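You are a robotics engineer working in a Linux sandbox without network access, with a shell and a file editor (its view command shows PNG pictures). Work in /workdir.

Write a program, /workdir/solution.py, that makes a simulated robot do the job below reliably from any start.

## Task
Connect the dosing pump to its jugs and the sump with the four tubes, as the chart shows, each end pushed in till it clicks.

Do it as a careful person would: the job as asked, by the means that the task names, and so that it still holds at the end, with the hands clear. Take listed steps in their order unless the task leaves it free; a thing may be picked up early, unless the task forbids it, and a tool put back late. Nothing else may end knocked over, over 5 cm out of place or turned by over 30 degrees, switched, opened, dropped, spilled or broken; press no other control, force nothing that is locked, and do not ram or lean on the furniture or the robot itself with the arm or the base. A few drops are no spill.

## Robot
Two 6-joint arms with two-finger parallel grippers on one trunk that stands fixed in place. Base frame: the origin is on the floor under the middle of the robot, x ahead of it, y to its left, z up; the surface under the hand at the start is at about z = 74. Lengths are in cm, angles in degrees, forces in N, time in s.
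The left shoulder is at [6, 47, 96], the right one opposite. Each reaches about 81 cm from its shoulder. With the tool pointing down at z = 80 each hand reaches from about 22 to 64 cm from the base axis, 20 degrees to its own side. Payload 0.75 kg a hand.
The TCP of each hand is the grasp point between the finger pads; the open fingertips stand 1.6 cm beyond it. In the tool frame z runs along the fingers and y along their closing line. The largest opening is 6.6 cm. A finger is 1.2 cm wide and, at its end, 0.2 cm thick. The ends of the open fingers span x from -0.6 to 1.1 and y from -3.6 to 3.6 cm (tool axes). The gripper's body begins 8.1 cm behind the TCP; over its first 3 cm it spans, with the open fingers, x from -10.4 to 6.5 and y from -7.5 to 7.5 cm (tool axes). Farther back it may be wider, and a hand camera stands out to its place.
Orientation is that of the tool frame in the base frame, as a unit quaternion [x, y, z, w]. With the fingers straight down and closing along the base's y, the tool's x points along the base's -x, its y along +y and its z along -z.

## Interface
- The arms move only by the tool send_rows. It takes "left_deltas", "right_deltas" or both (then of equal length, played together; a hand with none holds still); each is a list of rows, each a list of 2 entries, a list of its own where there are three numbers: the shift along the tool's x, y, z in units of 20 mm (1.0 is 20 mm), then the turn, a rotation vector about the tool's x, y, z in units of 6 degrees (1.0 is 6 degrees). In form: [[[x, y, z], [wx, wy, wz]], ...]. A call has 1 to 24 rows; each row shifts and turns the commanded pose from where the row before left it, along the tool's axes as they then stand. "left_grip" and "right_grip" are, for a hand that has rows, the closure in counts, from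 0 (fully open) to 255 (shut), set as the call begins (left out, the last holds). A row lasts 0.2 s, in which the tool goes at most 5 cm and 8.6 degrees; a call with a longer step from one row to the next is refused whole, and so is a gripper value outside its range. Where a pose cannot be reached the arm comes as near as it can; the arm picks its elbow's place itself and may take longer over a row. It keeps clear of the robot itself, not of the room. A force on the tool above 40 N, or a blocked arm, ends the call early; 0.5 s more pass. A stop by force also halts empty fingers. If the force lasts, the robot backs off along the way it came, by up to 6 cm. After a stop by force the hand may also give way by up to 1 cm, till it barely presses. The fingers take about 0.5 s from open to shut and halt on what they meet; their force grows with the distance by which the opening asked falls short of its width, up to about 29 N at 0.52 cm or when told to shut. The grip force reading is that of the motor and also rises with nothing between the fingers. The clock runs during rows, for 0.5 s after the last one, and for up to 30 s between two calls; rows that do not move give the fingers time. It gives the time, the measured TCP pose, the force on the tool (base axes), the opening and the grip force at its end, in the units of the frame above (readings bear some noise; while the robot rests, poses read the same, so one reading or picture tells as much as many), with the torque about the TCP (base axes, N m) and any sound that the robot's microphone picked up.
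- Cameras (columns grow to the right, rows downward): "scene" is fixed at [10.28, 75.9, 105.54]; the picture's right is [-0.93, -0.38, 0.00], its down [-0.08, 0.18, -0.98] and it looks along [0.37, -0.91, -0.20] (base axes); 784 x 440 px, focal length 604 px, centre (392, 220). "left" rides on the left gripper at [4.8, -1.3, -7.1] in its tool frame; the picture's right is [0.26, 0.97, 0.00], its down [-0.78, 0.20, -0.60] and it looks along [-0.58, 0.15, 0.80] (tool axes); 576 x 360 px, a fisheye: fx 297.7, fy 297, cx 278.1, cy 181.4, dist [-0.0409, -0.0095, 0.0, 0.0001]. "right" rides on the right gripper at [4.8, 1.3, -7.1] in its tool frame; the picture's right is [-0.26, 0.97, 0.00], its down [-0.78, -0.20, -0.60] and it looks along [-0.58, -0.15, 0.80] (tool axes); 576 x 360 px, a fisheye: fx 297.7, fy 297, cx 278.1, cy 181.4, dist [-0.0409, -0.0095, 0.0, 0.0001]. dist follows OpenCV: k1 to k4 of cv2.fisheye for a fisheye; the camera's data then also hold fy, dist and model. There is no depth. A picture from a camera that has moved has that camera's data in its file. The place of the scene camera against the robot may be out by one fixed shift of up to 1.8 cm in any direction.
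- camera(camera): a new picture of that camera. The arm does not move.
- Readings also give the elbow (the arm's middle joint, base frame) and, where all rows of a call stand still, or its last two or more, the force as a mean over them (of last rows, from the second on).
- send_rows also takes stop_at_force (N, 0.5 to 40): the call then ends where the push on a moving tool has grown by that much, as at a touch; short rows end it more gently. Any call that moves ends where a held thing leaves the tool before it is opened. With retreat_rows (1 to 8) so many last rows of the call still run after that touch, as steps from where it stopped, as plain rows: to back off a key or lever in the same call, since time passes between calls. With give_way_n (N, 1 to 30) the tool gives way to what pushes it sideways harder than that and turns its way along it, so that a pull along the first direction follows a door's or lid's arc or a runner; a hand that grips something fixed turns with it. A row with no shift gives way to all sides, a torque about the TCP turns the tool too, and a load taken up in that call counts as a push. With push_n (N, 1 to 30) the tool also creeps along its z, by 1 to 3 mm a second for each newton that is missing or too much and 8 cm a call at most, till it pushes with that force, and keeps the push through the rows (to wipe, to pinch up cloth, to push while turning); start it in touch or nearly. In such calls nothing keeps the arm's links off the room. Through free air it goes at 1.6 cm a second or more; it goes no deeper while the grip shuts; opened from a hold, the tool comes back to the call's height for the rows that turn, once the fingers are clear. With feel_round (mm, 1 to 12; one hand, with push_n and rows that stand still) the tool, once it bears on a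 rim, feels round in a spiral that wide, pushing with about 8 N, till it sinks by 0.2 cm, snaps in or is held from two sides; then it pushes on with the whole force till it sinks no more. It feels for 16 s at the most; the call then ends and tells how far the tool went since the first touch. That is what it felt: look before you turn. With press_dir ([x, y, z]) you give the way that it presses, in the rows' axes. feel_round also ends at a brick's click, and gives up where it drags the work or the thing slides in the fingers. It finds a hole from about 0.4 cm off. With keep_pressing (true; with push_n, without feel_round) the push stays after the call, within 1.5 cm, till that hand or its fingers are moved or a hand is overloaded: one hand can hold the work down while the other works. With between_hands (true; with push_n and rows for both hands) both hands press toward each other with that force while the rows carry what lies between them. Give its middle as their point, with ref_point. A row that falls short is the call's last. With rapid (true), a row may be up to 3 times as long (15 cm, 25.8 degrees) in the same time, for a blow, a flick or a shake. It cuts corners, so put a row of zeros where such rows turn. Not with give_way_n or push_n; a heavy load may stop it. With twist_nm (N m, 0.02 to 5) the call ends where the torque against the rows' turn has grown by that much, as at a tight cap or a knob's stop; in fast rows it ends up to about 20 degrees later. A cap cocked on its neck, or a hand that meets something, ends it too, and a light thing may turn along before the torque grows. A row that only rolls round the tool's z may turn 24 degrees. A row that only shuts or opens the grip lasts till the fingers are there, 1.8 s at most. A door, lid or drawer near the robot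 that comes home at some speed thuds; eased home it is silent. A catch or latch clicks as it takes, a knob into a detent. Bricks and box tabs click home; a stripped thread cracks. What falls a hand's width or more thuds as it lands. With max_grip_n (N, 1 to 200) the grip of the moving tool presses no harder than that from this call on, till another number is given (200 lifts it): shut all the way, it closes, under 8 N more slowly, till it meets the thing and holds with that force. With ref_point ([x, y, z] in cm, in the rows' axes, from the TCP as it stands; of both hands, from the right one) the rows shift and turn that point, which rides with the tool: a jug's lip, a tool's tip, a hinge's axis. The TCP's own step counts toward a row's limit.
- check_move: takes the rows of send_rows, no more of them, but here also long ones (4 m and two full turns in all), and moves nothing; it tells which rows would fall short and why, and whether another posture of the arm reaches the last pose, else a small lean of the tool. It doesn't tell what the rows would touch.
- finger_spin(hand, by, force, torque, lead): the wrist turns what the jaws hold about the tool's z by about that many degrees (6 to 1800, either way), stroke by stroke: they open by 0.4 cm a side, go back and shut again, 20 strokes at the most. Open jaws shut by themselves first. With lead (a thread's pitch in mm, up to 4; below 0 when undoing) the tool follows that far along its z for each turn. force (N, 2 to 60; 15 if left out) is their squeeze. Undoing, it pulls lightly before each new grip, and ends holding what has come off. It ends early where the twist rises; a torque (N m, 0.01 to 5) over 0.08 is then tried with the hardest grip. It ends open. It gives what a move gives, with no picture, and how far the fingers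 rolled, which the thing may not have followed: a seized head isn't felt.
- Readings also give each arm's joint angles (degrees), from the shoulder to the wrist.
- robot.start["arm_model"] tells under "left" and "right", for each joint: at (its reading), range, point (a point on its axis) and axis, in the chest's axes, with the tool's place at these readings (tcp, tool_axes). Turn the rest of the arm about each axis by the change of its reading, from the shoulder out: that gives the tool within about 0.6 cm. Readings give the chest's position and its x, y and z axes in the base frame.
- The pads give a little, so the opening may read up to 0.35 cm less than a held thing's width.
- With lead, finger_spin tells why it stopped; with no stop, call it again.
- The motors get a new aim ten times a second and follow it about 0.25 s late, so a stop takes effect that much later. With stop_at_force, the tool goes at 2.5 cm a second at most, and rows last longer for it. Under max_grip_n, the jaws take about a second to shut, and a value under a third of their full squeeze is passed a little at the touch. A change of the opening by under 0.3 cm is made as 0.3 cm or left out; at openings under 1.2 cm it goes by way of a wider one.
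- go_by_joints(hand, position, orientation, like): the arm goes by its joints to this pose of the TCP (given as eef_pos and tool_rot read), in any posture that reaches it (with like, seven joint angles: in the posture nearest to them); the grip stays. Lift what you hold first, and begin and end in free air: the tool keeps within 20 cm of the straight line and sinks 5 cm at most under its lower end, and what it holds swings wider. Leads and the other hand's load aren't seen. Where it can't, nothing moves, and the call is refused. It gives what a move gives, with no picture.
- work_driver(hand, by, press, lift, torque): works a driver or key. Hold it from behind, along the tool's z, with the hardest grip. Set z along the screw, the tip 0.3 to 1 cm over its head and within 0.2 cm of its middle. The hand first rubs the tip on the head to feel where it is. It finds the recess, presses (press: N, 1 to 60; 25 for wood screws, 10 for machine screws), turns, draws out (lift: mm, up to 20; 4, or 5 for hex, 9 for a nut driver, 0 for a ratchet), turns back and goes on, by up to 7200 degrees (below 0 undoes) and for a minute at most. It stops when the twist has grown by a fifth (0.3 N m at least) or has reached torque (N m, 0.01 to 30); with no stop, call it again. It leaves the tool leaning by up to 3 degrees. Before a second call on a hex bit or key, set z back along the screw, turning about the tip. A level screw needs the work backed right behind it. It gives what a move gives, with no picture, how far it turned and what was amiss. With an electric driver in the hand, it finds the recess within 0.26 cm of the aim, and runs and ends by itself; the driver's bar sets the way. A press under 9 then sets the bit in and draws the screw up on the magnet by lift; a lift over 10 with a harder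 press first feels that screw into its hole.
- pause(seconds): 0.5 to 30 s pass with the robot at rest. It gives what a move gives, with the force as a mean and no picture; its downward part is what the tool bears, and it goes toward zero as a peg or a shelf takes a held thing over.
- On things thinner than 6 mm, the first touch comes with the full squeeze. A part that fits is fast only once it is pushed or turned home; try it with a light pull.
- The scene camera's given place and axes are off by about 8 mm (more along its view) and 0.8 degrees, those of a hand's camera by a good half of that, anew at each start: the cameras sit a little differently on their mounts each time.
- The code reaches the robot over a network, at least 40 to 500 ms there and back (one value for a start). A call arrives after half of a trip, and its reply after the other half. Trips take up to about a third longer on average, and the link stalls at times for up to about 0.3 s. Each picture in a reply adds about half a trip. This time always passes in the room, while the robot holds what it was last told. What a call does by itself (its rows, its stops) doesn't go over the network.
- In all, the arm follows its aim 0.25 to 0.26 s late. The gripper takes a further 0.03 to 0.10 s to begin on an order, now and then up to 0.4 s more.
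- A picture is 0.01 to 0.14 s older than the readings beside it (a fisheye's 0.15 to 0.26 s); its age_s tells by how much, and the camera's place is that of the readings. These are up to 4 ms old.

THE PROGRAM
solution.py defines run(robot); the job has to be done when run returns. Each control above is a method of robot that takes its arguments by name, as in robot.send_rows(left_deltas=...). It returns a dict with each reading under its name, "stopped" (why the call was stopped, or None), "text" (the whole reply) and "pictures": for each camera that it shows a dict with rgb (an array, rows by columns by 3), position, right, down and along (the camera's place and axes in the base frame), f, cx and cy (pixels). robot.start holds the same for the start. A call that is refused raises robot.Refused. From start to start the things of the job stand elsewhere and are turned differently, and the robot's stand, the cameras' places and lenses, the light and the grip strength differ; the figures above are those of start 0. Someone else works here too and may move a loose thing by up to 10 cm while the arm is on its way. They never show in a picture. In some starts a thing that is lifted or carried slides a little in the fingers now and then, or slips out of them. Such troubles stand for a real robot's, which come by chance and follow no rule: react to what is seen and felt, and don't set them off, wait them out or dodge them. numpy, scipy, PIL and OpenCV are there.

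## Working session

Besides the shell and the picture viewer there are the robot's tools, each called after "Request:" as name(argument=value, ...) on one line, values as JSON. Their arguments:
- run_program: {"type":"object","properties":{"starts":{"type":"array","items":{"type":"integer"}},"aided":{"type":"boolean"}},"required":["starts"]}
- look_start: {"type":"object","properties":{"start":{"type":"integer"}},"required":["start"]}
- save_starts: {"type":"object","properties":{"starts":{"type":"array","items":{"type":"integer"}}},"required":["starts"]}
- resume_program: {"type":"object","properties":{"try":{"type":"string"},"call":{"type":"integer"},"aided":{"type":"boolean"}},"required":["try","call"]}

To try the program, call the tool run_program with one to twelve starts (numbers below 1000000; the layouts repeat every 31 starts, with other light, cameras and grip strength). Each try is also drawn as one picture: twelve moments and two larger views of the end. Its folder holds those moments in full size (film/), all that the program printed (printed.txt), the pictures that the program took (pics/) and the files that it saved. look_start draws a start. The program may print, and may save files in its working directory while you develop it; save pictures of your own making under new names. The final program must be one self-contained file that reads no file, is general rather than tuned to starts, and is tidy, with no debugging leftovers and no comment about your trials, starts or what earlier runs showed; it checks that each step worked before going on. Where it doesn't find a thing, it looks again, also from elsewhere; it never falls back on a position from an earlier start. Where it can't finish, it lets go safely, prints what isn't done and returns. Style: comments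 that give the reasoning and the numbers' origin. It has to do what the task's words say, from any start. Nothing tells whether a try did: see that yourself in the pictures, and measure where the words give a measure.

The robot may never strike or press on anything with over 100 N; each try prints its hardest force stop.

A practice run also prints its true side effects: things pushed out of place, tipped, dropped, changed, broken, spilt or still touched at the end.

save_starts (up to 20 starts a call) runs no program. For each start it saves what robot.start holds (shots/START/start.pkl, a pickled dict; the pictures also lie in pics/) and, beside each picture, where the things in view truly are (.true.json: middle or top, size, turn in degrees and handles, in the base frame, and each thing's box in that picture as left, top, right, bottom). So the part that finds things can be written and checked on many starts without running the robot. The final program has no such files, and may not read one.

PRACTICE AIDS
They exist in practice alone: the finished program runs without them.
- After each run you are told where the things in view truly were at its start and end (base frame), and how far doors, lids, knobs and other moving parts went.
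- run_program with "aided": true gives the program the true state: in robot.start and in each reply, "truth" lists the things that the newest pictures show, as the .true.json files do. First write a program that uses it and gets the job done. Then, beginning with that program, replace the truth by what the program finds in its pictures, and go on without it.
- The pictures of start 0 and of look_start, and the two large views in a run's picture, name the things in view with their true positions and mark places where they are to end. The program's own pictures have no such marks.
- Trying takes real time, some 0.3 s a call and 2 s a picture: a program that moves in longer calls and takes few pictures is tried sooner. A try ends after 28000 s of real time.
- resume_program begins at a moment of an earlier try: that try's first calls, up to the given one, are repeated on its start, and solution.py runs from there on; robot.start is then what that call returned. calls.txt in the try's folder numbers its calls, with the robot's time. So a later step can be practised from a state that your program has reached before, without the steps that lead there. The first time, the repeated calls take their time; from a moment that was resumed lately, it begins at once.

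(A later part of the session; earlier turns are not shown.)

```bash
cd /workdir; cat src/p3_map.py; cat src/p4_room.py
```

```text
from p2_see import *  # PART

# ---------------------------------------------------------------------------------------
# Calibration: the rings and plugs, seen from many poses, show each arm's errors
# ---------------------------------------------------------------------------------------

# Expected sizes of Arm.errors: the hand lies 2 to 6 degrees from its reading, mostly through
# the wrist joints, and a camera sits about 4 mm and half a degree off on its mount.
ERROR_SPREAD = np.r_[np.radians([1.0, 0.7, 0.7, 3.0, 2.0, 2.0]), [0.4] * 3, np.radians([0.4] * 3), [0.3] * 3]
# The corners of the open fingers that stand out farthest in the picture, in the tool frame.
FINGERTIPS = np.array([[0.77, 3.4, 1.77], [0.77, -3.4, 1.77]])


class Mark:
    """A ring or a lying plug as a point in the room, with the pixels at which views saw it."""

    def __init__(self, kind, colour, centre, height, height_spread, view, axis=None):
        self.kind, self.colour, self.axis = kind, colour, axis
        self.height, self.height_spread = height, height_spread
        self.sightings = [(view, view.project(centre))]
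        self.centre = view.on_plane(self.sightings[0][1], height)


def find_marks(view):
    marks = []
    for colour, on_jug, centre in find_rings(view):
        kind, height, spread = ("jug", JUG_TOP, 0.05) if on_jug else ("port", (PUMP_TOP + SUMP_TOP) / 2, 1.5)
        marks.append(Mark(kind, colour, centre, height, spread, view))
    for colour in COLOURS:
        for plug in find_plugs(view, colour):
            plug = fit_plug([view], plug, UP, (1, 1, 0.01, 15, 1), (2, 1.5, 1.5))
            if plug.score > 0.55:
                marks.append(Mark("plug", colour, plug.centre, TABLE + BODY_RADIUS, 0.1, view, plug.axis))
    return marks


def find_fingertips(views):
    """The fingertips' pixels. The fingers are all that stays dark in one camera's views."""
    light = np.percentile([view.image.mean(2) for view in views], 75, axis=0).astype(np.float32)
    view, window = views[0].in_tool_frame(), np.stack(np.mgrid[-45:45:0.25, -45:45:0.25], -1)
    found = []
    for tip in FINGERTIPS:
        pixel, beyond = view.project(np.array([tip, tip + [0.1, -0.02 * tip[1], 0.15]]))
        patch = sample(light, pixel + window)
        dark = (pixel + window)[patch <= np.percentile(patch, (3, 80)).mean()]
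        found.append(dark[np.argmax(dark @ (beyond - pixel))])
    return np.array(found)


class Calibration:
    """A bundle adjustment of both arms' errors and all marks, grown view by view."""

    def __init__(self, arms, freedom=1.0):
        self.arms, self.views, self.marks, self.fingertips = list(arms), [], [], []
        self.prior = np.concatenate([arm.errors for arm in self.arms])
        self.spread = np.tile(ERROR_SPREAD, 2) * freedom
        self.covariance = np.diag(self.spread ** 2)

    def linearise(self, view, indices):
        """Where marks should appear in a view, how that changes with the unknowns, and how
        many pixels a sighting may be off: a third of a pixel and half a millimetre."""
        arm = view.camera.arm
        points = np.array([self.marks[i].centre for i in indices])
        slopes = view.slopes(points)
        motion = np.zeros((6, 15))
        motion[:, :6] = jacobian(arm.hand, view.q + arm.errors[:6], view.camera.mount()[0])
        motion[:3, 6:9], motion[3:, 9:12], motion[:3, 12:] = view.tool, view.tool, np.eye(3)
        rows = np.zeros((len(points), 2, 30 + 3 * len(self.marks)))
        first = 15 * self.arms.index(arm)
        for row, index, point, slope in zip(rows, indices, points, slopes):
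            row[:, first:first + 15] = -slope @ (motion[:3] + np.cross(motion[3:].T, point - view.centre).T)
            row[:, 30 + 3 * index:33 + 3 * index] = slope
        noise = np.hypot(0.35, 0.05 * view.camera.focal[0] / np.linalg.norm(points - view.centre, axis=1))
        return view.project(points), rows, noise * [1.5 if self.marks[i].kind == "plug" else 1 for i in indices]

    def add_fingertips(self, arm):
        """They tell where the camera sits on its mount far better than things in the room do."""
        views = [view for view in self.views if view.camera.arm is arm]
        self.fingertips.append((views[0], find_fingertips(views)))

    def linearise_fingertips(self, view):
        view = view.in_tool_frame()
        rows = np.zeros((2, 2, 30 + 3 * len(self.marks)))
        first = 15 * self.arms.index(view.camera.arm) + 6
        for row, tip, slope in zip(rows, FINGERTIPS, view.slopes(FINGERTIPS)):
            row[:, first:first + 6] = -slope @ np.hstack([np.eye(3), np.cross(np.eye(3), tip - view.centre).T])
        return view.project(FINGERTIPS), rows, np.full(2, 0.7)

    def match(self, view, seen):
        """Pairs new sightings with known marks. Like things lie closer together than the pose
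        is known at first, so whole sets of pairs are weighed: each pair in turn starts a set,
        and every pair taken narrows down where the others must be."""
        pairs = [(i, j) for i, new in enumerate(seen) for j, old in enumerate(self.marks)
                 if (new.kind, new.colour) == (old.kind, old.colour)
                 and (new.axis is None or new.axis @ old.axis > 0.9)
                 and np.linalg.norm(new.centre - old.centre) < 9]
        if not pairs:
            return {}
        expected, rows, noise = self.linearise(view, [j for _, j in pairs])
        rows = rows.reshape(2 * len(pairs), -1)
        all_misses = (np.array([seen[i].sightings[0][1] for i, _ in pairs]) - expected).ravel()
        all_spread = rows @ self.covariance @ rows.T + np.diag(np.repeat(1.5 * noise, 2) ** 2)
        best = 0, {}
        for k in range(len(pairs)):
            misses, spread, total, chosen = all_misses, all_spread, 0, {}

            def gain(n):
                # Log odds against a new mark, which could turn up anywhere in 300 x 300 pixels.
                part, miss = spread[2 * n:2 * n + 2, 2 * n:2 * n + 2], misses[2 * n:2 * n + 2]
                return np.log(300 ** 2 / (2 * np.pi * np.sqrt(np.linalg.det(part)))) - miss @ np.linalg.solve(part, miss) / 2

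            while k is not None:
                total += gain(k)
                chosen[pairs[k][0]] = pairs[k][1]
                part = slice(2 * k, 2 * k + 2)
                pull = spread[:, part] @ np.linalg.inv(spread[part, part])
                misses, spread = misses - pull @ misses[part], spread - pull @ spread[part]
                gains = {n: gain(n) for n, (i, j) in enumerate(pairs) if i not in chosen and j not in chosen.values()}
                k = max(gains, key=gains.get) if gains and max(gains.values()) > 0 else None
            if total > best[0]:
                best = total, chosen
        return best[1]

    def add(self, view):
        view.place()
        seen = find_marks(view)
        chosen = self.match(view, seen)
        for i, mark in enumerate(seen):
            if i in chosen:
                self.marks[chosen[i]].sightings += mark.sightings
            else:
                self.marks.append(mark)
        self.views.append(view)
        self.solve()

    def solve(self):
        """Returns the median miss of the sightings, in units of their noise."""
        for _ in range(3):
            size = 30 + 3 * len(self.marks)
            weight = np.r_[self.spread, [s for m in self.marks for s in (30, 30, m.height_spread)]] ** -2.0
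            away = np.r_[np.concatenate([arm.errors for arm in self.arms]) - self.prior,
                         [s for m in self.marks for s in (0, 0, m.centre[2] - m.height)]]
            matrix, right, sizes = np.diag(weight), -weight * away, [0.0]
            groups = [(pixels, *self.linearise_fingertips(view)) for view, pixels in self.fingertips]
            for view in self.views:
                seen = {i: pixel for i, m in enumerate(self.marks) for v, pixel in m.sightings if v is view}
                if seen:
                    groups.append((np.array(list(seen.values())), *self.linearise(view, list(seen))))
            for pixels, expected, rows, noise in groups:
                misses, rows = pixels - expected, rows.reshape(-1, size)
                sizes += list(np.linalg.norm(misses, axis=1) / noise)
                trust = np.repeat(1 / (noise ** 2 + (misses ** 2).sum(1) / 9), 2)
                matrix += rows.T @ (rows * trust[:, None])
                right += rows.T @ (trust * misses.ravel())
            self.covariance = np.linalg.inv(matrix)
            step = self.covariance @ right
            for arm, change in zip(self.arms, step[:30].reshape(2, 15)):
                arm.errors = arm.errors + change
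            for mark, change in zip(self.marks, step[30:].reshape(-1, 3)):
                mark.centre = mark.centre + change
            for view in self.views:
                view.place()
        return np.median(sizes)

    def finish(self):
        """Once the heights tell the pump's rings from the sump's, those heights are known exactly."""
        for mark in self.marks:
            if mark.kind == "port" and len(mark.sightings) > 1:
                mark.kind, mark.height = min(("pump", PUMP_TOP), ("sump", SUMP_TOP),
                                             key=lambda top: abs(top[1] - mark.centre[2]))
                mark.height_spread = 0.05
        self.solve()
        return self.solve()
from p3_map import *  # PART
from dbg import note  # DEBUG

# ---------------------------------------------------------------------------------------
# The things on the table, and how near the hand comes to them
# ---------------------------------------------------------------------------------------


class Port:
    def __init__(self, thing, label, colour, offset):
        self.thing, self.colour, self.offset = thing, colour, np.array([*offset, 0.0])
        self.name = f"{thing.name} {label}".strip()
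        # The jugs stand to the pump's left, the sump to its right.
        self.side = {"jug": 1, "pump": 0, "sump": -1}[thing.kind]
        self.taken = self.clicked = False

    @property
    def centre(self):
        return self.thing.position + rot_z(self.thing.yaw) @ self.offset


class Thing:
    """A jug, the pump or the sump. Its frame is level with its ports, x pointing to its back;
    boxes are (x from, x to, y from, y to, top) in that frame."""

    def __init__(self, name, kind, top, boxes, ports):
        self.name, self.kind, self.top, self.boxes = name, kind, top, boxes
        self.ports = [Port(self, *port) for port in ports]
        self.position, self.yaw = None, 0.0

    def locate(self, marks):
        """Lays the pattern of the free ports over the rings found. True if it is there."""
        free = [port for port in self.ports if not port.taken]
        rings = [m for m in marks if m.kind == self.kind and len(m.sightings) > 1]
        pairs = [(port.offset, m.centre, len(m.sightings)) for port in free for m in rings if m.colour == port.colour]
        best = 0, None
        for offset, centre, _ in pairs:
            yaws = [np.radians(bearing(c - centre) - bearing(o - offset)) for o, c, _ in pairs if o is not offset]
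            for yaw in [self.yaw] + [wrap(y) for y in yaws if abs(wrap(y)) < 1]:
                fits = [p for p in pairs if np.linalg.norm(rot_z(yaw) @ (p[0] - offset) + centre - p[1]) < 0.5]
                score = len(fits) + sum(p[2] for p in fits) / 1000
                if len(fits) >= min(len(free), 3) and score > best[0]:
                    best = score, fits
        if best[1] is None:
            return False
        offsets, centres = (np.array([fit[i] for fit in best[1]]) for i in (0, 1))
        if len(offsets) > 1:
            a, b = offsets - offsets.mean(0), centres - centres.mean(0)
            self.yaw = np.arctan2(np.cross(a, b)[:, 2].sum(), (a * b).sum())
        self.position = centres.mean(0) - rot_z(self.yaw) @ offsets.mean(0)
        if self.kind == "jug":
            self.turn_to_lid([view for m in rings if m.colour == free[0].colour for view, _ in m.sightings])
        return True

    def turn_to_lid(self, views):
        """One ring does not show how a jug is turned, but the sides of its coloured lid do."""
        port, yaws = self.ports[0], np.radians(np.arange(-40, 41, 2))
        centre = port.centre
        inside, outside = (np.array([[x, y * sign, 0] for x in np.arange(-5, 5.1, 0.5) for sign in (1, -1)])
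                           - port.offset for y in (3.9, 4.6))
        contrast = [sum(sign * sample(view.coloured[port.colour], view.project(centre + side @ rot_z(yaw).T)).sum()
                        for view in views for sign, side in ((1, inside), (-1, outside))) for yaw in yaws]
        self.yaw = yaws[np.argmax(np.convolve(contrast, np.ones(3), "same"))]
        self.position = centre - rot_z(self.yaw) @ port.offset


def box_distance(points, box):
    outside = np.column_stack([np.maximum(box[0] - points[:, 0], points[:, 0] - box[1]),
                               np.maximum(box[2] - points[:, 1], points[:, 1] - box[3]), points[:, 2] - box[4]])
    return np.linalg.norm(np.maximum(outside, 0), axis=1) + np.minimum(outside.max(1), 0)


def rod_distance(points, start, end):
    share = np.clip((points - start) @ (end - start) / np.sum((end - start) ** 2), 0, 1)
    return np.linalg.norm(points - start - share[:, None] * (end - start), axis=1)


def hand_outline(side, opening):
    """Points over the hand's surface in the tool frame: the tapered fingers, their rail, the
    fisheye camera, the second camera opposite it, and the round body up to the wrist."""
    points = []
    for z in (1.65, 1.1, 0.5, 0, -0.8, -1.7, -2.7, -3.8, -5, -6.3):
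        low, high, thick = (np.interp(z, (-5, 0, 1.65), sizes)
                            for sizes in ((-3.1, -0.9, -0.1), (2.7, 1.1, 0.6), (2.7, 0.8, 0.2)))
        points += [(x, sign * (opening / 2 + y), z) for x in np.linspace(low, high, 3)
                   for y in (0, thick) for sign in (1, -1)]
    points += [(x, y, z) for x in (-3.5, 2.3) for y in np.linspace(-7.5, 7.5, 9) for z in (-7.5, -10.5)]
    points += [(5.2 + x, y - 1.5 * side, z - 8.3) for x in (-1.3, 1.3) for y in (-1.3, 1.3) for z in (-1.3, 1.3)]
    points += [(x, y, z) for x, z in ((-11.4, -11.4), (-10.4, -9.2), (-8, -10), (-6, -11), (-8, -13.7))
               for y in (-2.1, 0, 2.1)]
    points += [(4 * np.cos(a), 4 * np.sin(a), z) for a in np.arange(8) * np.pi / 4 for z in (-13, -17, -21, -24)]
    return np.array(points)


class Room:
    def __init__(self):
        jug = [(-5.5, 5.5, -4.25, 4.25, 0.0), (0.5, 4.8, -2.0, 2.0, 1.3)]
        self.calcium = Thing("calcium jug", "jug", JUG_TOP, jug, [("", "red", (-3.0, 0))])
        self.buffer = Thing("buffer jug", "jug", JUG_TOP, jug, [("", "blue", (-3.0, 0))])
        self.pump = Thing("pump", "pump", PUMP_TOP, [(-5.2, 5.2, -9.5, 9.5, 0.1)],
                          [("A in", "red", (-3.6, 6.9)), ("A out", "red", (-3.6, 2.7)),
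                           ("B in", "blue", (-3.6, -2.7)), ("B out", "blue", (-3.6, -6.9))])
        self.sump = Thing("sump", "sump", SUMP_TOP, [(-6.1, 6.1, -10, 10, 0.05)],
                          [("A", "red", (-4.5, 5.2)), ("B", "blue", (-4.5, -1.2))])
        self.things = [self.calcium, self.buffer, self.pump, self.sump]
        # The robot's trunk and its platform, as check_move outlines them. The chart is added
        # once the pump, which it stands behind, is found.
        self.walls = [(-30, 12, -40, 40, 125), (-30, 16.5, -60, 60, 83.7)]
        self.plugs = []
        # Extra distance to keep, after the hand has met something where there seemed to be room.
        self.caution = 0.0
        # Grasps (arm, lean, roll) that have failed on the plug now being fitted.
        self.failed = []

    def distance(self, points, skip=None, table=True, loose=True):
        """How far the nearest of these points is from everything but the plug to skip."""
        found = [box_distance(points, wall) for wall in self.walls]
        if table:
            found.append(points[:, 2] - TABLE)
        for thing in self.things:
            if thing.position is not None:
                local = (points - thing.position) @ rot_z(thing.yaw)
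                found += [box_distance(local, box) for box in thing.boxes]
                # A seated plug stands 3.3 cm high, and its tube goes on upward for a while.
                found += [rod_distance(points, port.centre, port.centre + 6 * UP) - BODY_RADIUS
                          for port in thing.ports if port.taken and port is not skip]
        return min(np.min(found), self.plug_distance(points, skip) if loose else np.inf)

    def plug_distance(self, points, skip=None):
        return min((rod_distance(points, plug.at(-0.3), plug.at(1.3)).min() - BODY_RADIUS
                    for plug in self.plugs if plug is not skip), default=np.inf)

    def tube_distance(self, points):
        """A loose tube lies doubled up, running some 17 cm straight back from both its plugs."""
        return min((rod_distance(points, plug.at(-17), plug.at(PIN_TIP)).min() for plug in self.plugs), default=np.inf)

    def clearance(self, arm, q, outline, **options):
        position, axes = arm.pose(ORIGIN, q)
        return self.distance(position + outline @ axes.T, **options)


# The fingers hold a plug by the middle of its body, near their tips, so that they stay off the
# table when taking it and off the port when it is home.
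GRIP_POINT = np.array([0.02, 0.0, 1.0])
GRIP_ALONG = 0.45
HELD_WIDTH, SEATED_DEPTH = 1.38, 0.9


def pick_axes(plug, lean, roll):
    downward = unit(-UP + plug.axis * plug.axis[2])
    return grasp_axes(plug.axis, turn(plug.axis * np.radians(roll)) @ downward, lean)


def side_offset(plug, mate):
    """How far the mate lies along the closing line of fingers that take the plug."""
    return (mate.centre - plug.centre) @ pick_axes(plug, 0, 0)[:, 1]


def ideal_hold(colour, lean):
    """The plug in the tool frame, if it is taken exactly as meant."""
    axis = np.array([np.cos(np.radians(lean)), 0, np.sin(np.radians(lean))])
    return Plug(colour, GRIP_POINT - GRIP_ALONG * axis, axis)


def upright_axes(held, azimuth):
    """Tool axes at which the held plug points straight down and the fingers to that azimuth."""
    across, level = unit(UP - held.axis * held.axis[2]), heading(azimuth)
    return (np.column_stack([-UP, level, np.cross(-UP, level)])
            @ np.array([held.axis, across, np.cross(held.axis, across)]))


def shortfall(value, good, least):
    """A cost: 0 from a good value up, 1 at the least that will do, endless below."""
    return np.inf if value < least else max(0, (good - value) / (good - least)) ** 2


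class Hold:
    """How a plug lies in the fingers, in the tool frame, kept up to date from the pictures."""

    def __init__(self, arm, expected, view):
        self.arm, self.plug, self.views, self.edges = arm, expected, [], None
        self.update(view)

    @property
    def tip(self):
        return self.plug.at(PIN_TIP)

    def band_edges(self, view):
        """Where the band's edges are, in pixels from the model's. They show even in deep
        shadow, and any slide or swing of the plug moves them."""
        found = []
        for image, points, tangents, outward in plug_edges(view, self.plug)[:2]:
            offset, steepness = find_edges(image, view.project(points), view.normals(points, tangents, outward)[0], 5)
            found.append(np.where(steepness > 1.5, offset, 99)[1:-1])
        return np.array(found)

    def update(self, view):
        """The first fit, against the plain table, is the best: it stays while the plug does."""
        if abs(self.arm.opening - HELD_WIDTH) > 0.3:
            raise Trouble("the plug is not in the fingers")
        view = view.in_tool_frame()
        if self.edges is not None:
            change = abs(np.median(self.band_edges(view) - self.edges, axis=1)).max()
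            note("hold change", change)  # DEBUG
            if change > 1.0:
                self.views = []
            elif not self.views:
                return
        first = self.edges is None
        self.views.append(view)
        # It may slide along the pads and swing between them, but hardly toward either.
        fits = [fit_plug(self.views, self.plug, np.array([0, 1.0, 0]), (0.5, 0.4, 0.08, 10, 2), reaches)
                for reaches in ((5, 3, 2, 1.5, 1.5), (16, 12, 8, 5, 3, 2, 1.5, 1.5))]
        before, self.plug = self.plug, fits[1] if fits[1].score > fits[0].score + 0.05 else fits[0]
        note("held", self.plug.centre, self.plug.axis, [f.score for f in fits], plug=self.plug.moved(*self.arm.pose()))  # DEBUG
        # In shadow few edges show; a weak fit will do if it is what was expected.
        as_expected = np.linalg.norm(self.plug.centre - before.centre) < 0.35 and self.plug.axis @ before.axis > 0.995
        if self.plug.score < (0.25 if as_expected else 0.42):
            raise Trouble("the plug lies askew in the fingers")
        self.edges = self.band_edges(view)
        if first:
            self.views = []


def pick_options(room, arm, plug, leans):
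    """Ways to take a plug as (cost, lean, roll, opening), best first."""
    options = []
    for lean in leans:
        for roll in (0, 10, -10, 17, -17, 24, -24, 35, -35):
            axes, place = pick_axes(plug, lean, roll), plug.at(GRIP_ALONG)
            q, above = (arm.joints_for(place + UP * h, axes, GRIP_POINT) for h in (0, 8))
            reach = shortfall(min(joint_margin(q), joint_margin(above)), 15, 2)
            if reach == np.inf or abs(q - above).max() > 1:
                continue
            for opening in (3.2, 2.4, 2.0):
                outline = hand_outline(arm.side, opening)
                points = place + (outline - GRIP_POINT) @ axes.T
                # Fingertips that would meet the table can take the plug a little higher instead.
                low = 2 * shortfall(points[:, 2].min() - TABLE, 0.15, -0.33)
                rest = shortfall(points[outline[:, 2] < -4, 2].min() - TABLE, 1.5, 0.6)
                # Another loose plug may be brushed aside by a fingertip, if there is no better way.
                swept = np.vstack([points + UP * h for h in (0, 1, 4)])
                fingers = np.tile(outline[:, 2] > -4, 3)
                near = (shortfall(room.distance(swept[fingers], table=False, loose=False), 1.0, 0.15)
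                        + shortfall(room.distance(swept[~fingers], table=False, loose=False) - room.caution, 1.8, 0.7))
                cost = (reach + low + rest + 2 * near + 6 * shortfall(room.plug_distance(swept, plug), 0.6, -0.4)
                        + (roll / 30) ** 2 + 0.5 * (3.2 - opening) ** 2 + 1.5 * room.failed.count((arm, lean, roll)))
                if cost < np.inf:
                    options.append((cost, lean, roll, opening))
    return sorted(options)


class Lead:
    """How a plug's tube has to run once the plug is in. With the other end in a port already it
    runs to that anchor. Otherwise it should come down at a place of rest, and it curls to the
    side of the fingers (+1 or -1) on which it lay: a tube keeps its bend."""

    def __init__(self, toward, curl=0):
        self.toward, self.curl = toward, curl
        self.anchor = None if curl else toward

    def cost(self, port, azimuth):
        """The tube should neither pass back over the hand nor curl away from where it has to go."""
        way = unit((self.toward - port.centre) * [1, 1, 0])
        cost = 2 * max(0, 0.5 - heading(azimuth) @ way) ** 2
        if self.curl:
            cost += 5 * max(0, 0.7 - heading(azimuth + 90 * self.curl) @ way)
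        return cost


def insert_options(room, arm, held, port, lead):
    """Ways to put a held plug into a port as (cost, azimuth), best first."""
    options, tip = [], held.at(PIN_TIP)
    outline = hand_outline(arm.side, 2.6)
    fingers = outline[:, 2] > -3
    for azimuth in range(-130, 131, 10):
        axes = upright_axes(held, azimuth)
        place = port.centre - UP * SEATED_DEPTH
        q, above = (arm.joints_for(place + UP * h, axes, tip) for h in (0, 7))
        reach = shortfall(min(joint_margin(q), joint_margin(above)), 20, 3)
        if reach == np.inf or abs(q - above).max() > 1:
            continue
        points = place + (outline - tip) @ axes.T
        cost = (reach + lead.cost(port, azimuth) + shortfall(room.distance(points[fingers], skip=port), 0.5, 0.0)
                + 2 * shortfall(room.distance(points[~fingers], skip=port), 2.0, 0.4))
        if cost < np.inf:
            options.append((cost, azimuth))
    return sorted(options)
```

```bash
cd /workdir; sed -n 1,290p src/p5_job.py
```

```text
from p4_room import *  # PART
from dbg import note  # DEBUG

# ---------------------------------------------------------------------------------------
# The job
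# ---------------------------------------------------------------------------------------

# Where the left hand looks first; the right hand does the mirror image. Each is a target, the
# distance from it, and the hand's azimuth, tilt and roll: varied, so that every joint's error shows.
SURVEY = [((36, 12, 74), 36, 0, 0, 0), ((35, -8, 74), 33, -90, 20, -90), ((50, 2, 82), 30, -50, 20, -50),
          ((51, 22, 84), 27, 0, 0, 0), ((47, 32, 84), 27, -30, 10, 60), ((51, 20, 84), 23, -100, 35, 180),
          ((50, -6, 82), 27, -90, 48, 180), ((36, -6, 74), 29, -100, 38, 180), ((31, 14, 74), 30, -110, 30, 180),
          ((46, 30, 84), 25, -90, 25, 0), ((50, -2, 82), 28, -40, 30, 0)]
OPEN = 6.6
USUAL_LEAN = 40
# A 39 cm tube hangs clear of the table from this height, and is let down this far from its port.
HANG_HEIGHT, HANG_OUT = 111.0, 11.0
# With one plug in that port, the other stands this far off, propped on its pin and turned aside.
REST_DISTANCE, REST_DIP, REST_TURN = 15.5, np.radians(34), 50


class PlugGone(Trouble):
    """A plug is not seen where it should be."""


class PortGone(Trouble):
    """A port is not seen where it should be."""


class Job:
    def __init__(self, robot):
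        self.robot, self.room = robot, Room()
        self.left, self.right = self.arms = [Arm(robot, hand) for hand in SIDE]
        self.cameras = {arm: Camera(arm) for arm in self.arms}
        self.parked = set()

    # ---- moving and looking ----

    def go(self, arm, goal, point=ORIGIN, **options):
        """A move through free air, on the lowest arch that keeps clear of everything."""
        outline = hand_outline(arm.side, max(arm.opening, options.get("grip", 0)))
        ends = min(2.5, *(self.room.clearance(arm, q, outline) for q in (arm.q, goal)))
        best = -np.inf, None
        for forth, lift in ((0, 0), (0, 4), (0, 8), (0, 13), (0, 20), (5, 8), (9, 14), (14, 22), (-6, 10)):
            path = arm.route(arm.q, goal, point, (forth, 0, lift))
            room_left = min(self.room.clearance(arm, q, outline) for q in path) - lift / 1000
            if room_left > best[0] and min(map(joint_margin, path[:-1]), default=0) > -8:
                best = room_left, path
            if best[0] > ends - 0.3:
                break
        if best[0] < min(ends - 0.3, 0.5):
            raise Trouble(f"no clear way for the {arm.hand} arm")
        arm.travel(best[1], **options)

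    def use(self, arm):
        """Only one arm is ever over the table; the other waits by its shoulder."""
        for other in self.arms:
            if other is not arm:
                self.park(other)
        self.parked.discard(arm)

    def park(self, arm):
        if arm not in self.parked:
            goal = arm.joints_for(np.array([22.0, 42 * arm.side, 106]), FINGERS_DOWN)
            try:
                self.go(arm, goal, grip=OPEN)
            except Trouble:
                self.rise(arm, 12)
                self.go(arm, arm.joints_for(np.array([36.0, 22 * arm.side, 106]), FINGERS_DOWN), grip=OPEN)
                self.go(arm, goal)
            self.parked.add(arm)

    def look(self, arm):
        return self.cameras[arm].look()

    def viewpoint(self, arm, target, distance, azimuth, tilt, roll):
        """Joint angles that put the target just beyond the fingertips in the picture."""
        axes = rot_z(np.radians(azimuth)) @ rot_y(-np.radians(tilt)) @ FINGERS_DOWN @ rot_z(np.radians(roll))
        sight = axes @ unit(np.array([-0.42, 0.11 * arm.side, 0.9]))
        return arm.joints_for(target - sight * distance, axes, self.cameras[arm].mount()[0]), sight

    def look_at(self, arm, target, distance, earlier=()):
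        """A steep, unobstructed view of a target, from a direction unlike the earlier views'."""
        self.use(arm)
        outline, options = hand_outline(arm.side, OPEN), []
        for azimuth in range(-150, 151, 30):
            for tilt in (0, 20, 40):
                for roll in (0, 90, 180, -90) if tilt else (0,):
                    q, sight = self.viewpoint(arm, target, distance, azimuth, tilt, roll)
                    if joint_margin(q) > 5 and sight[2] < -0.75:
                        apart = min((np.degrees(np.arccos(min(1, sight @ unit(target - view.centre))))
                                     for view in earlier), default=90)
                        # From behind, a plug that hangs from a port would be seen end-on.
                        options.append((0.3 * abs(q - arm.q).max() + 3 * (1 + sight[2]) + 3 * shortfall(apart, 35, 0)
                                        + 2 * max(0, -sight[0]), q, sight))
        for _, q, sight in sorted(options, key=lambda option: option[0]):
            line = target - sight * np.arange(7, distance, 1.0)[:, None]
            if self.room.clearance(arm, q, outline) > 4 and self.room.distance(line) > 1.5:
                self.go(arm, q, grip=OPEN)
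                return self.look(arm)
        raise Trouble(f"the {arm.hand} hand has no view of {np.round(target)}")

    def nearer_arm(self, point):
        return self.left if point[1] > 0 else self.right

    # ---- finding things ----

    def survey(self):
        """Calibrates both arms and finds the jugs, the pump, the sump and the plugs."""
        calibration = Calibration(self.arms)
        for arm in self.arms:
            self.use(arm)
            for target, distance, azimuth, tilt, roll in SURVEY:
                s = arm.side
                q, _ = self.viewpoint(arm, np.array(target) * [1, s, 1], distance, azimuth * s, tilt, roll * s)
                self.go(arm, q, grip=OPEN)
                calibration.add(self.look(arm))
            calibration.add_fingertips(arm)
        miss = calibration.finish()
        note("survey", miss, [(m.kind, len(m.sightings)) for m in calibration.marks])  # DEBUG
        note("plugs", [(m.colour, m.centre, bearing(m.axis)) for m in calibration.marks if m.kind == "plug"])  # DEBUG
        if miss > 1.5:
            raise Trouble("the pictures do not agree with each other")
        self.room.plugs = [Plug(m.colour, m.centre, m.axis) for m in calibration.marks
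                           if m.kind == "plug" and len(m.sightings) > 1]
        missing = [thing for thing in self.room.things if not thing.locate(calibration.marks)]
        # The things stand in a row from left to right, which says where to look for one.
        for thing, y in zip(self.room.things, (26, 13, -5, -27)):
            if thing in missing:
                self.find_thing(thing, np.array([50.0, y, thing.top]))
        x, y, _ = self.room.pump.position
        self.room.walls.append((x + 13, x + 40, y - 25, y + 25, 101))

    def find_thing(self, thing, around):
        """Looks for a thing from several sides, at a place first and then round about it."""
        calibration, views = Calibration(self.arms, freedom=0.02), []
        for shift in ((0, 0), (0, 0), (0, 9), (0, -9), (7, 0), (-7, 0), (0, 9), (0, -9)):
            target = around + [*shift, 0]
            try:
                views.append(self.look_at(self.nearer_arm(around), target, 28, views[-2:]))
            except Trouble:
                continue
            calibration.add(views[-1])
            calibration.finish()
            if thing.locate(calibration.marks):
                return
        raise Trouble(f"the {thing.name} is not to be found")

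    def find_new(self, colour, expected, count):
        """So many free plugs, the nearest to a place, that belong to none of the tubes still waiting.
        The other tube of a colour lies the opposite way round, even if it has been pushed."""
        views, best, arm = [], [], self.nearer_arm(expected)
        seated = [port.centre for thing in self.room.things for port in thing.ports if port.taken]
        for shift in ((0, 0), (0, 0), (0, 0), (0, 8), (0, -8), (7, 0), (-5, 0), (0, 14), (0, -14), (8, 8), (8, -8)):
            try:
                views.append(self.look_at(arm, np.r_[expected[:2] + shift, TABLE + 1], 27, views[-2:]))
            except Trouble:
                continue
            plugs = [p for p in see_plugs(views, colour, expected)
                     if all(np.linalg.norm(p.centre - centre) > 2.5 for centre in seated)
                     and not any(old.colour == colour and np.linalg.norm(p.centre - old.centre) < 12
                                 and p.axis @ old.axis > 0.7 for old in self.room.plugs)]
            note("new?", [(p.centre, p.axis, p.score) for p in plugs])  # DEBUG
            best = max(plugs, best, key=len)
            if len(best) >= (count if len(views) < 5 else 1):
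                return sorted(best, key=lambda p: np.linalg.norm(p.centre - expected))[:count]
        raise Trouble(f"the {colour} plug is not to be found")

    # ---- taking a plug and laying it down ----

    def pick(self, arm, plug, lean, roll, opening):
        """Takes a plug and lifts it a little. Returns how it lies in the fingers."""
        self.use(arm)
        known, views = plug, []
        spread = (1, 1, 0.1, 15, 2) if abs(plug.axis[2]) < 0.1 else (1, 1, 0.5, 15, 15)
        for height in (11, 5):
            goal = arm.joints_for(plug.at(GRIP_ALONG) + UP * height, pick_axes(plug, lean, roll), GRIP_POINT)
            if joint_margin(goal) < 0:
                continue
            self.go(arm, goal, GRIP_POINT, grip=OPEN if height > 6 else opening, rest=2)
            views.append(self.look(arm))
            guesses = [plug]
            if len(views) == 1:
                guesses += find_plugs(views[0], plug.colour, [np.degrees(plug.dip)],
                                      plug.centre[2] - rest_height(plug.dip), (plug.centre, 1.8), 0.25)[:2]
            plug = max((fit_plug(views, guess, UP, spread, (6, 4, 3, 2, 1.5, 1.5)) for guess in guesses),
                       key=lambda fit: fit.score - 0.15 * np.linalg.norm(fit.centre - known.centre))
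            note("pick view", plug.centre - known.centre, plug.axis, plug.score, plug=plug)  # DEBUG
            if plug.score < 0.45 or plug.axis @ known.axis < 0.9 or np.linalg.norm(plug.centre - known.centre) > 1.4:
                raise PlugGone("the plug does not lie as it did")
        axes, place = pick_axes(plug, lean, roll), plug.at(GRIP_ALONG)
        points = place + (hand_outline(arm.side, opening) - GRIP_POINT) @ axes.T
        if self.room.distance(points, table=False, loose=False) < 0.1:
            raise Trouble("the plug lies nearer to something than it seemed")
        place = place + UP * max(0, TABLE + 0.08 - points[:, 2].min())
        arm.move(place + UP * 2.5, axes, GRIP_POINT)
        for height in (1.3, 0.5, 0, 0):
            arm.nudge(place + UP * height, GRIP_POINT, free=height > 0)
            if np.linalg.norm(arm.pose(GRIP_POINT)[0] - place - UP * height) > 0.55:
                self.room.caution += 0.7
                raise Trouble("the hand met something on its way down")
        position, now = arm.pose()
        held = plug.moved(-now.T @ position, now.T)
        arm.set_grip(0)
        # The pads close on the plug's sides, which centres it and squares it between them.
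        held = Plug(plug.colour, held.centre * [1, 0, 1], unit(held.axis * [1, 0, 1]))
        note("closed", arm.opening, held.centre, held.axis)  # DEBUG
        arm.move(place + UP * 4, axes, GRIP_POINT)
        return Hold(arm, held, self.look(arm))

    def let_go(self, arm):
        """Opens just enough to clear the plug and draws the fingers back along their length."""
        arm.relax()
        arm.set_grip(2.6)
        position, axes = arm.pose()
        for way in (-axes[:, 2] * 3, -axes[:, 2] * 9):
            goal = arm.joints_for(position + way, axes)
            if joint_margin(goal) > 0:
                arm.travel(arm.route(arm.q, goal, ORIGIN), step=1.5)

    def rise(self, arm, height):
        """Goes straight up, as far toward that height as the arm reaches."""
        position, axes = arm.pose()
        for part in (1, 0.6, 0.3):
            goal = arm.joints_for(position + UP * height * part, axes)
            if joint_margin(goal) > 0 and abs(goal - arm.q).max() < 1:
                arm.travel(arm.route(arm.q, goal, ORIGIN), step=2.5)
                return

    def lay_down(self, arm, held, port, lead, mate=None):
        """Lays the held plug on the table, in the open, where the usual grasp can take it to a
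        port, and not across its mate if that still lies beside it."""
        now = held.moved(*arm.pose())
        lean = np.degrees(np.arcsin(held.axis[2]))
        spots = []
        for x in range(26, 44, 2):
            for y in np.arange(-12, 13, 3) + np.clip(now.centre[1], -26, 26):
                for swing in (0, 15, -15, *range(30, 331, 30)):
                    laid = Plug(held.colour, np.array([x, y, TABLE + BODY_RADIUS]), heading(bearing(now.axis) + swing))
                    cost = np.linalg.norm((laid.centre - now.centre)[:2]) / 15 - laid.axis @ now.axis
                    if lead.anchor is not None:
                        span = (laid.centre - lead.anchor) * [1, 1, 0]
                        cost += shortfall(-np.linalg.norm(span), -18, -25) - 2 * laid.axis @ unit(span)
                    if mate is not None:
                        cost += shortfall(lead.curl * side_offset(laid, mate), 4, 2)
                    spots.append((cost, laid))
        options = []
        for cost, laid in sorted(spots, key=lambda spot: spot[0])[:250]:
            cost += 2 * shortfall(self.room.distance(np.array([laid.at(-1), laid.at(2)]), table=False), 4, 1.5)
            if cost == np.inf or any(cost > option[0] for option in options):
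                continue
            puts = pick_options(self.room, arm, laid, [np.clip(lean, -15, 42)])
            if puts:
                ways = self.ways_to_connect(laid, port, lead, [USUAL_LEAN])
                options.append((cost + puts[0][0] + (ways[0][0] if ways else 9), laid, puts[0][1:3]))
        if not options:
            raise Trouble("there is no room to lay the plug down")
        _, laid, grasp = min(options, key=lambda option: option[0])
        note("lay down", laid.centre, laid.axis, grasp)  # DEBUG
        axes = pick_axes(laid, *grasp)
        self.go(arm, arm.joints_for(laid.centre + UP * 3, axes, held.centre), held.centre, step=2)
        arm.move(laid.centre + UP * 0.5, axes, held.centre, step=1)
        self.let_go(arm)
        return laid.centre

    # ---- putting a plug into a port ----

    def rest_place(self, first, second, curl):
        """Where a tube's free end should come to lie once the other is in the first port: in
        the open, where some arm can take it and bring it to the second port."""
        options = []
        for angle in range(-20, 41, 10):
            centre = first.centre + heading(180 + first.side * angle) * REST_DISTANCE
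            centre[2] = TABLE + rest_height(REST_DIP)
            axis = heading(180 + first.side * angle + curl * REST_TURN) * np.cos(REST_DIP) - UP * np.sin(REST_DIP)
            ways = self.ways_to_connect(Plug(first.colour, centre, axis), second, Lead(first.centre), [USUAL_LEAN])
            # The table ends at about x = 21, and the plug first touches down 6 cm farther out.
            crowding = ((max(0, 10 - self.room.distance(centre[None] + UP, table=False, loose=False)) / 3) ** 2
                        + (max(0, 5 - self.room.tube_distance(centre[None])) / 5) ** 2
                        + (max(0, 31 - centre[0]) / 2) ** 2)
            options.append((min(ways[0][0] if ways else 3, 3) + crowding + ((angle - 10) / 20) ** 2, tuple(centre)))
        return np.array(min(options)[1])

    def ways_to_connect(self, plug, port, lead, leans):
        """Ways to take a plug to a port as (cost, arm, (lean, roll, opening)), best first."""
        ways = []
        for arm in self.arms:
            for lean in leans:
                picks = pick_options(self.room, arm, plug, [lean])
                puts = picks and insert_options(self.room, arm, ideal_hold(plug.colour, lean), port, lead)
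```

```bash
cd /workdir; sed -n 290,560p src/p5_job.py; cat tools/dbg.py
```

```text
                puts = picks and insert_options(self.room, arm, ideal_hold(plug.colour, lean), port, lead)
                if puts:
                    ways.append((picks[0][0] + puts[0][0] + ((lean - USUAL_LEAN) / 12) ** 2, arm, picks[0][1:]))
        return sorted(ways, key=lambda way: way[0])

    def lay_out_mate(self, arm, hold, port, azimuth, rest):
        """Lifts the whole tube by the held plug and sets its free end down at its place of rest.
        A tube arches to the side that its plug's tail last leaned to, and the arch then follows
        any turn of the upright plug. So the hand does all its turning first, high up in the
        open, and comes down with the tail leaning toward that place."""
        away = unit((rest - port.centre) * [1, 1, 0])
        over = np.r_[(port.centre + away * HANG_OUT)[:2], HANG_HEIGHT]
        clear = np.array([31.0, arm.side * max(arm.side * over[1], 10), HANG_HEIGHT])
        hinge = np.cross(unit((clear - SHOULDER[arm.hand]) * [1, 1, 0]), UP)
        # Each stage lists its orientations by preference; the first within reach is taken.
        stages = [(clear, [turn(hinge * tilt) @ rot_z(np.radians(tail)) @ FINGERS_DOWN for tilt in (0, 0.2, 0.4, 0.6)], 1)
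                  for tail in (bearing(-arm.pose()[1] @ hold.plug.axis), azimuth)]
        leaning = [turn(np.cross(UP, away) * lean) @ upright_axes(hold.plug, azimuth) for lean in (0.9, 0.7, 0.5, 0.3)]
        stages += [(clear, leaning, 3), (over, leaning, 6), (port.centre + away * 5 + UP * 8, leaning, 1)]
        self.rise(arm, 12)
        for place, orientations, pause in stages:
            for axes in orientations:
                goal = arm.joints_for(place, axes, GRIP_POINT)
                if joint_margin(goal) > 3 and (place is clear or abs(goal - arm.q).max() < 2):
                    self.go(arm, goal, GRIP_POINT, step=2, rest=pause)
                    note("hang", place, bearing(away), [a is axes for a in orientations].index(True), np.degrees(arm.q))  # DEBUG
                    break

    def see_port(self, view, port, centre, search):
        """The port's ring in a close view, which measures it from the same place as the pin."""
        on_jug = port.thing.kind == "jug"
        if search:
            seen = [view.on_plane(view.project(c), port.thing.top)
                    for *look, c in find_rings(view, centre[:2] - 4, centre[:2] + 4) if look == [port.colour, on_jug]]
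            centre = next((c for c in seen if np.linalg.norm(c - centre) < 1.5), centre)
        centre, share = fit_ring([view], port.colour, on_jug, centre, (0.3, 0.3, 0.15), (6, 4, 2, 2, 1.5))
        note("ring", centre - port.centre, share)  # DEBUG
        if share < 0.4:
            raise PortGone(f"the {port.name} is not where it was")
        return centre

    def approach(self, arm, hold, port, azimuths):
        """Brings the pin close over the ring, from another side if a tube hides it. The camera
        sees the ring only from behind or from very near, just beyond the pin."""
        for azimuth in azimuths:
            ahead, centre = heading(azimuth), port.centre
            note("insert", port.name, arm.hand, azimuth)  # DEBUG
            try:
                self.go(arm, arm.joints_for(centre + UP * 5.5 - ahead * 3, upright_axes(hold.plug, azimuth), hold.tip),
                        hold.tip, step=2.5)
                for back, height in ((3, 3.5), (0, 1.8)):
                    arm.move(centre + UP * height - ahead * back, upright_axes(hold.plug, azimuth), hold.tip,
                             step=1.5, rest=2)
                    view = self.look(arm)
                    hold.update(view)
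                    centre = self.see_port(view, port, centre, back > 0)
                return azimuth, centre
            except PortGone:
                if azimuth == azimuths[-1]:
                    raise
                self.rise(arm, 3)

    def insert(self, arm, hold, port, azimuths):
        """Sets the pin into the hole by sight and presses the plug home."""
        azimuth, centre = self.approach(arm, hold, port, azimuths)
        ahead, arm.heard = heading(azimuth), ""
        # The pin finds the hole from about 0.15 cm off. The pictures tell least along the line
        # of sight, so further attempts vary that first.
        for forth, aside in ((0, 0), (-0.2, 0), (0.2, 0), (-0.38, 0), (0, 0.2), (0, -0.2), (0.38, 0)):
            if (arm.pose()[1] @ hold.plug.axis)[2] > -np.cos(np.radians(2)):
                arm.move(centre + UP * 1.8, upright_axes(hold.plug, azimuth), hold.tip, step=1)
            for height in (1.2, 0.8):
                arm.nudge(centre + UP * height, hold.tip, rest=2)
            view = self.look(arm)
            hold.update(view)
            centre = self.see_port(view, port, centre, False)
            target = centre + ahead * forth + np.cross(UP, ahead) * aside
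            for height in (0.5, 0.25, 0.1, -0.05):
                arm.nudge(target + UP * height, hold.tip, free=height > 0.2)
            note("at", forth, aside, arm.pose(hold.tip)[0] - centre, arm.pose()[1] @ hold.plug.axis)  # DEBUG
            # Under 7 N a pin sinks 0.3 to 0.5 cm into its hole; on the rim it stays where it is.
            if self.press(arm, hold.tip, port, target, (3, 5, 7)) > 0.22:
                # From here on the pin grips hard enough to lift a jug, so it is never drawn out.
                port.taken = True
                self.press(arm, hold.tip, port, target, (10, 13, 16, 19, 22, 25))
                if "snap" not in arm.heard:
                    self.push_on_shoulder(arm, hold.plug, port, target, azimuth)
                port.clicked = "snap" in arm.heard
                return
            arm.relax()
            arm.nudge(centre + UP * 0.6, hold.tip, free=False)
        raise Trouble(f"the plug does not go into the {port.name}")

    def press(self, arm, tip, port, centre, forces):
        """Presses with each force in turn, till the click or till the pin seems to be deeper
        than it can go. Returns how deep it is."""
        axes = arm.pose()[1]
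        for force in forces:
            push = -UP * force
            if port.thing.kind == "pump":
                # The pump's ports stand 1.5 cm out over its foot and 8 cm above it. Its weight
                # holds it against some 15 N; the rest of the push leans backward by that ratio.
                push = push + rot_z(port.thing.yaw)[:, 0] * max(0, force - 15) * 1.5 / 8
            # A straight plug clicks by about 19 N. One that stands 5 degrees askew jams, so from
            # there on it is also rocked about its pin, the one way it can swing in the fingers.
            for rock in (0,) if force < 19 else (0, -4, 4):
                arm.press(np.r_[centre[:2], arm.pose(tip)[0][2] - 0.15], axes @ rot_y(np.radians(rock)), tip, push)
                depth = centre[2] - arm.pose(tip)[0][2]
                note("press", force, arm.pose(tip)[0] - centre, arm.force, arm.heard)  # DEBUG
                if "snap" in arm.heard or depth > SEATED_DEPTH + 0.3:
                    return depth
        return depth

    def push_on_shoulder(self, arm, held, port, centre, azimuth):
        """For a plug that slides in the fingers before it clicks. They take it anew by its thin
        tail and bear on the body's shoulder below."""
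        # The fingers' lowest corner lies 0.95 cm below the grip point and has to pass the tail.
        tip = GRIP_POINT + held.axis * (0.95 - SHOULDER_AT + PIN_TIP) + np.cross([0, 1, 0], held.axis) * 0.3
        depth = 0.35
        for _ in range(4):
            note("shoulder", depth)  # DEBUG
            arm.relax()
            arm.set_grip(2.4)
            arm.move(centre + UP * 0.5, upright_axes(held, azimuth), tip, step=0.8)
            for _ in range(2):
                arm.nudge(centre - UP * depth, tip, rest=2)
            arm.set_grip(0)
            note("tail", arm.opening)  # DEBUG
            if arm.opening < TAIL_RADIUS / 2:
                port.taken = False
                raise Trouble(f"the plug does not stand in the {port.name}")
            if abs(arm.opening - 2 * TAIL_RADIUS) > 0.3:
                # They have closed on the tube above the tail, or on the body below it.
                depth += 0.3 * np.sign(2 * TAIL_RADIUS - arm.opening)
                continue
            self.press(arm, tip, port, centre, (6, 12, 16, 19, 23, 27, 30))
            if "snap" in arm.heard:
                return

    # ---- one tube ----

    def choose(self, plugs, port, anchor, second):
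        """The best arm, plug, grasp and lead for a port, and whether that grasp will do for putting
        the plug in. One that lies too near something is taken more steeply and laid in the open."""
        ways, waiting = [], self.room.plugs
        for plug, mate in zip(plugs, plugs[::-1]):
            lead, odd = Lead(anchor), 0
            if second:
                curl = np.sign(side_offset(plug, mate))
                # The arm on the port's own side, reaching inward, needs the curl of the other sign.
                lead, odd = Lead(self.rest_place(port, second, curl), curl), curl == port.side
            self.room.plugs = waiting + plugs
            ways += [(1.5 * odd + cost, arm, plug, grasp, lead, True)
                     for cost, arm, grasp in self.ways_to_connect(plug, port, lead, (USUAL_LEAN, 33, 47))]
            ways += [(3 * odd + 4 + cost + ((lean - 20) / 40) ** 2, arm, plug, (lean, *grasp), lead, False)
                     for arm in self.arms
                     for cost, lean, *grasp in pick_options(self.room, arm, plug, (40, 30, 20, 10, 0, -10))]
            self.room.plugs = waiting
        if not ways:
            raise Trouble(f"the {port.colour} plug lies where it cannot be taken")
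        note("way", port.name, *[(w[0], w[1].hand, w[2].centre, w[2].axis, w[3], w[5], w[4].curl) for w in [min(ways, key=lambda w: w[0])]])  # DEBUG
        return min(ways, key=lambda way: way[0])[1:]

    def recover(self, arm, hold, port, lead):
        """Empties the hand after a mishap. Returns where the plug is likely to be."""
        arm.relax()
        if hold is not None and HELD_WIDTH / 2 < arm.opening < 2:
            self.rise(arm, 5)
            return self.lay_down(arm, hold.plug, port, lead)
        place = arm.pose(GRIP_POINT)[0]
        if arm.opening < 2:
            if place[2] < TABLE + 8:
                arm.move(place - UP * max(0, place[2] - TABLE - 2.5), arm.pose()[1], GRIP_POINT, step=1)
            self.let_go(arm)
        self.rise(arm, 8)
        return place

    def attach(self, port, plugs, around, anchor=None, second=None):
        """Gets one of a tube's free plugs into a port; if none is known, they are sought around
        a place. The tube's other end is either in a port already (the anchor) or still has to
        go to the second port. Returns where that end is."""
        self.room.caution, self.room.failed = 0.0, []
        for _ in range(8):
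            count = 2 if second else 1
            if len(plugs) != count:
                plugs = self.find_new(port.colour, plugs[0].centre if plugs else around, count)
            try:
                arm, plug, grasp, lead, direct = self.choose(plugs, port, anchor, second)
            except Trouble as trouble:
                print(f"{port.name}: {trouble}")
                plugs, around = [], plugs[0].centre
                continue
            mate, plugs, hold = next((p for p in plugs if p is not plug), None), [], None
            try:
                hold = self.pick(arm, plug, *grasp)
                options = insert_options(self.room, arm, hold.plug, port, lead) if direct else []
                if not options:
                    around = self.lay_down(arm, hold.plug, port, lead, mate)
                    continue
                azimuths = [options[0][1]] + [a for _, a in options if abs(a - options[0][1]) >= 30][:1]
                if second:
                    self.lay_out_mate(arm, hold, port, azimuths[0], lead.toward)
                self.insert(arm, hold, port, azimuths)
            except Trouble as trouble:
                print(f"{port.name}: {trouble}")
                if hold is None and not isinstance(trouble, PlugGone):
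                    self.room.failed.append((arm, *grasp[:2]))
                if not port.taken:
                    around = self.recover(arm, hold, port, lead)
                    if isinstance(trouble, PortGone):
                        self.find_thing(port.thing, port.centre)
                    continue
            self.let_go(arm)
            return lead.toward
        raise Trouble(f"no plug could be put into the {port.name}")

    def connect(self, first, second, plugs):
        self.room.plugs = [p for p in self.room.plugs if p not in plugs]
        rest = self.attach(first, plugs, second.centre - [15, 0, 0], second=second)
        self.attach(second, [], rest, anchor=first.centre)

    def free_hands(self):
        for arm in self.arms:
            try:
                if arm.opening < 2:
                    self.let_go(arm)
                self.park(arm)
            except Trouble as trouble:
                print(f"The {arm.hand} hand stays where it is: {trouble}")

    def plan(self):
        """The tubes to fit as (first port, second port, plugs). Two tubes lie on each side, their
        plugs pointing inward. The nearer is taken first, which makes room for the other."""
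        room, steps = self.room, []
        a_in, a_out, b_in, b_out = room.pump.ports
        for side, lines in ((1, [(room.calcium.ports[0], a_in), (room.buffer.ports[0], b_in)]),
                            (-1, [(room.sump.ports[0], a_out), (room.sump.ports[1], b_out)])):
            tubes = [(first, second, [p for p in room.plugs if p.colour == first.colour and p.axis[1] * side < 0])
                     for first, second in lines]
            steps += sorted(tubes, key=lambda tube: min((p.centre[0] for p in tube[2]), default=99))
        return steps


def run(robot):
    job = Job(robot)
    try:
        job.survey()
        for first, second, plugs in job.plan():
            try:
                job.connect(first, second, plugs)
            except Trouble as trouble:
                print(f"Giving up the tube from the {first.name} to the {second.name}: {trouble}")
                job.free_hands()
    except Trouble as trouble:
        print(f"Giving up: {trouble}")
    job.free_hands()
    missing = [port.name for thing in job.room.things for port in thing.ports if not port.clicked]
    print("No plug has clicked into: " + ", ".join(missing) if missing else "All eight plugs clicked home.")
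import numpy as np,pickle,traceback,time,cv2
np.set_printoptions(precision=2,suppress=True,linewidth=220)
REC=None;F=None;NOTES=[]
def fmt(x):
    if isinstance(x,(float,np.floating)): return '%.2f'%x
    if isinstance(x,(list,tuple)): return '('+' '.join(map(fmt,x))+')'
    if isinstance(x,np.ndarray): return '['+' '.join('%.2f'%v for v in x.ravel())+']'
    return str(x)
def truth():
    for n,k,r in REC.log[::-1]:
        if r.get('truth'): return r['truth']
    return []
def note(*a,plug=None,port=None):
    if REC is None: return
    s='%d %s'%(len(REC.log)-1,' '.join(map(fmt,a)))
    if plug is not None:
        P=[np.array(t['centre']) for t in truth() if 'plug' in t['name']]
        if P: c=plug.at(.6);s+=' err'+fmt(c-min(P,key=lambda p:np.linalg.norm(p-c)))
    NOTES.append((len(REC.log)-1,a,None if plug is None else (plug.colour,plug.centre,plug.axis)))
    F.write(s+'\n');F.flush()
class Rec:
    def __init__(s,robot):
        s.robot=robot;s.start=robot.start;s.Refused=robot.Refused;s.log=[('start',{},dict(robot.start))]
    def __getattr__(s,name):
        def f(**k):
            r=getattr(s.robot,name)(**k);s.log.append((name,k,dict(r)));return r
        return f
def harness(M,robot):
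    global REC,F
    REC=Rec(robot);F=open('notes.txt','w');jobs=[];init=M.Job.__init__
    def new(self,r): jobs.append(self);init(self,r)
    M.Job.__init__=new
    t=time.time();M.print=lambda s:note('P:',s.replace('(the readings are from after the stop); the commanded pose is now the measured one','').replace('the force on the tool passed its limit','F'))
    try: M.run(REC)
    except Exception as e:
        note('EXC',traceback.format_exc());print('EXC',len(REC.log),repr(e)[:200])
    finally:
        j=jobs[0]
        pickle.dump(REC.log,open('log.pkl','wb'))
        pickle.dump(dict(errors={a.hand:a.errors for a in j.arms},notes=NOTES,things=[(t.position,t.yaw) for t in j.room.things]),open('state.pkl','wb'))
        print('calls',len(REC.log),'taken',sum(p.clicked for t in j.room.things for p in t.ports),'t %.0f cpu %.0f'%(time.time()-t,time.process_time()))
```

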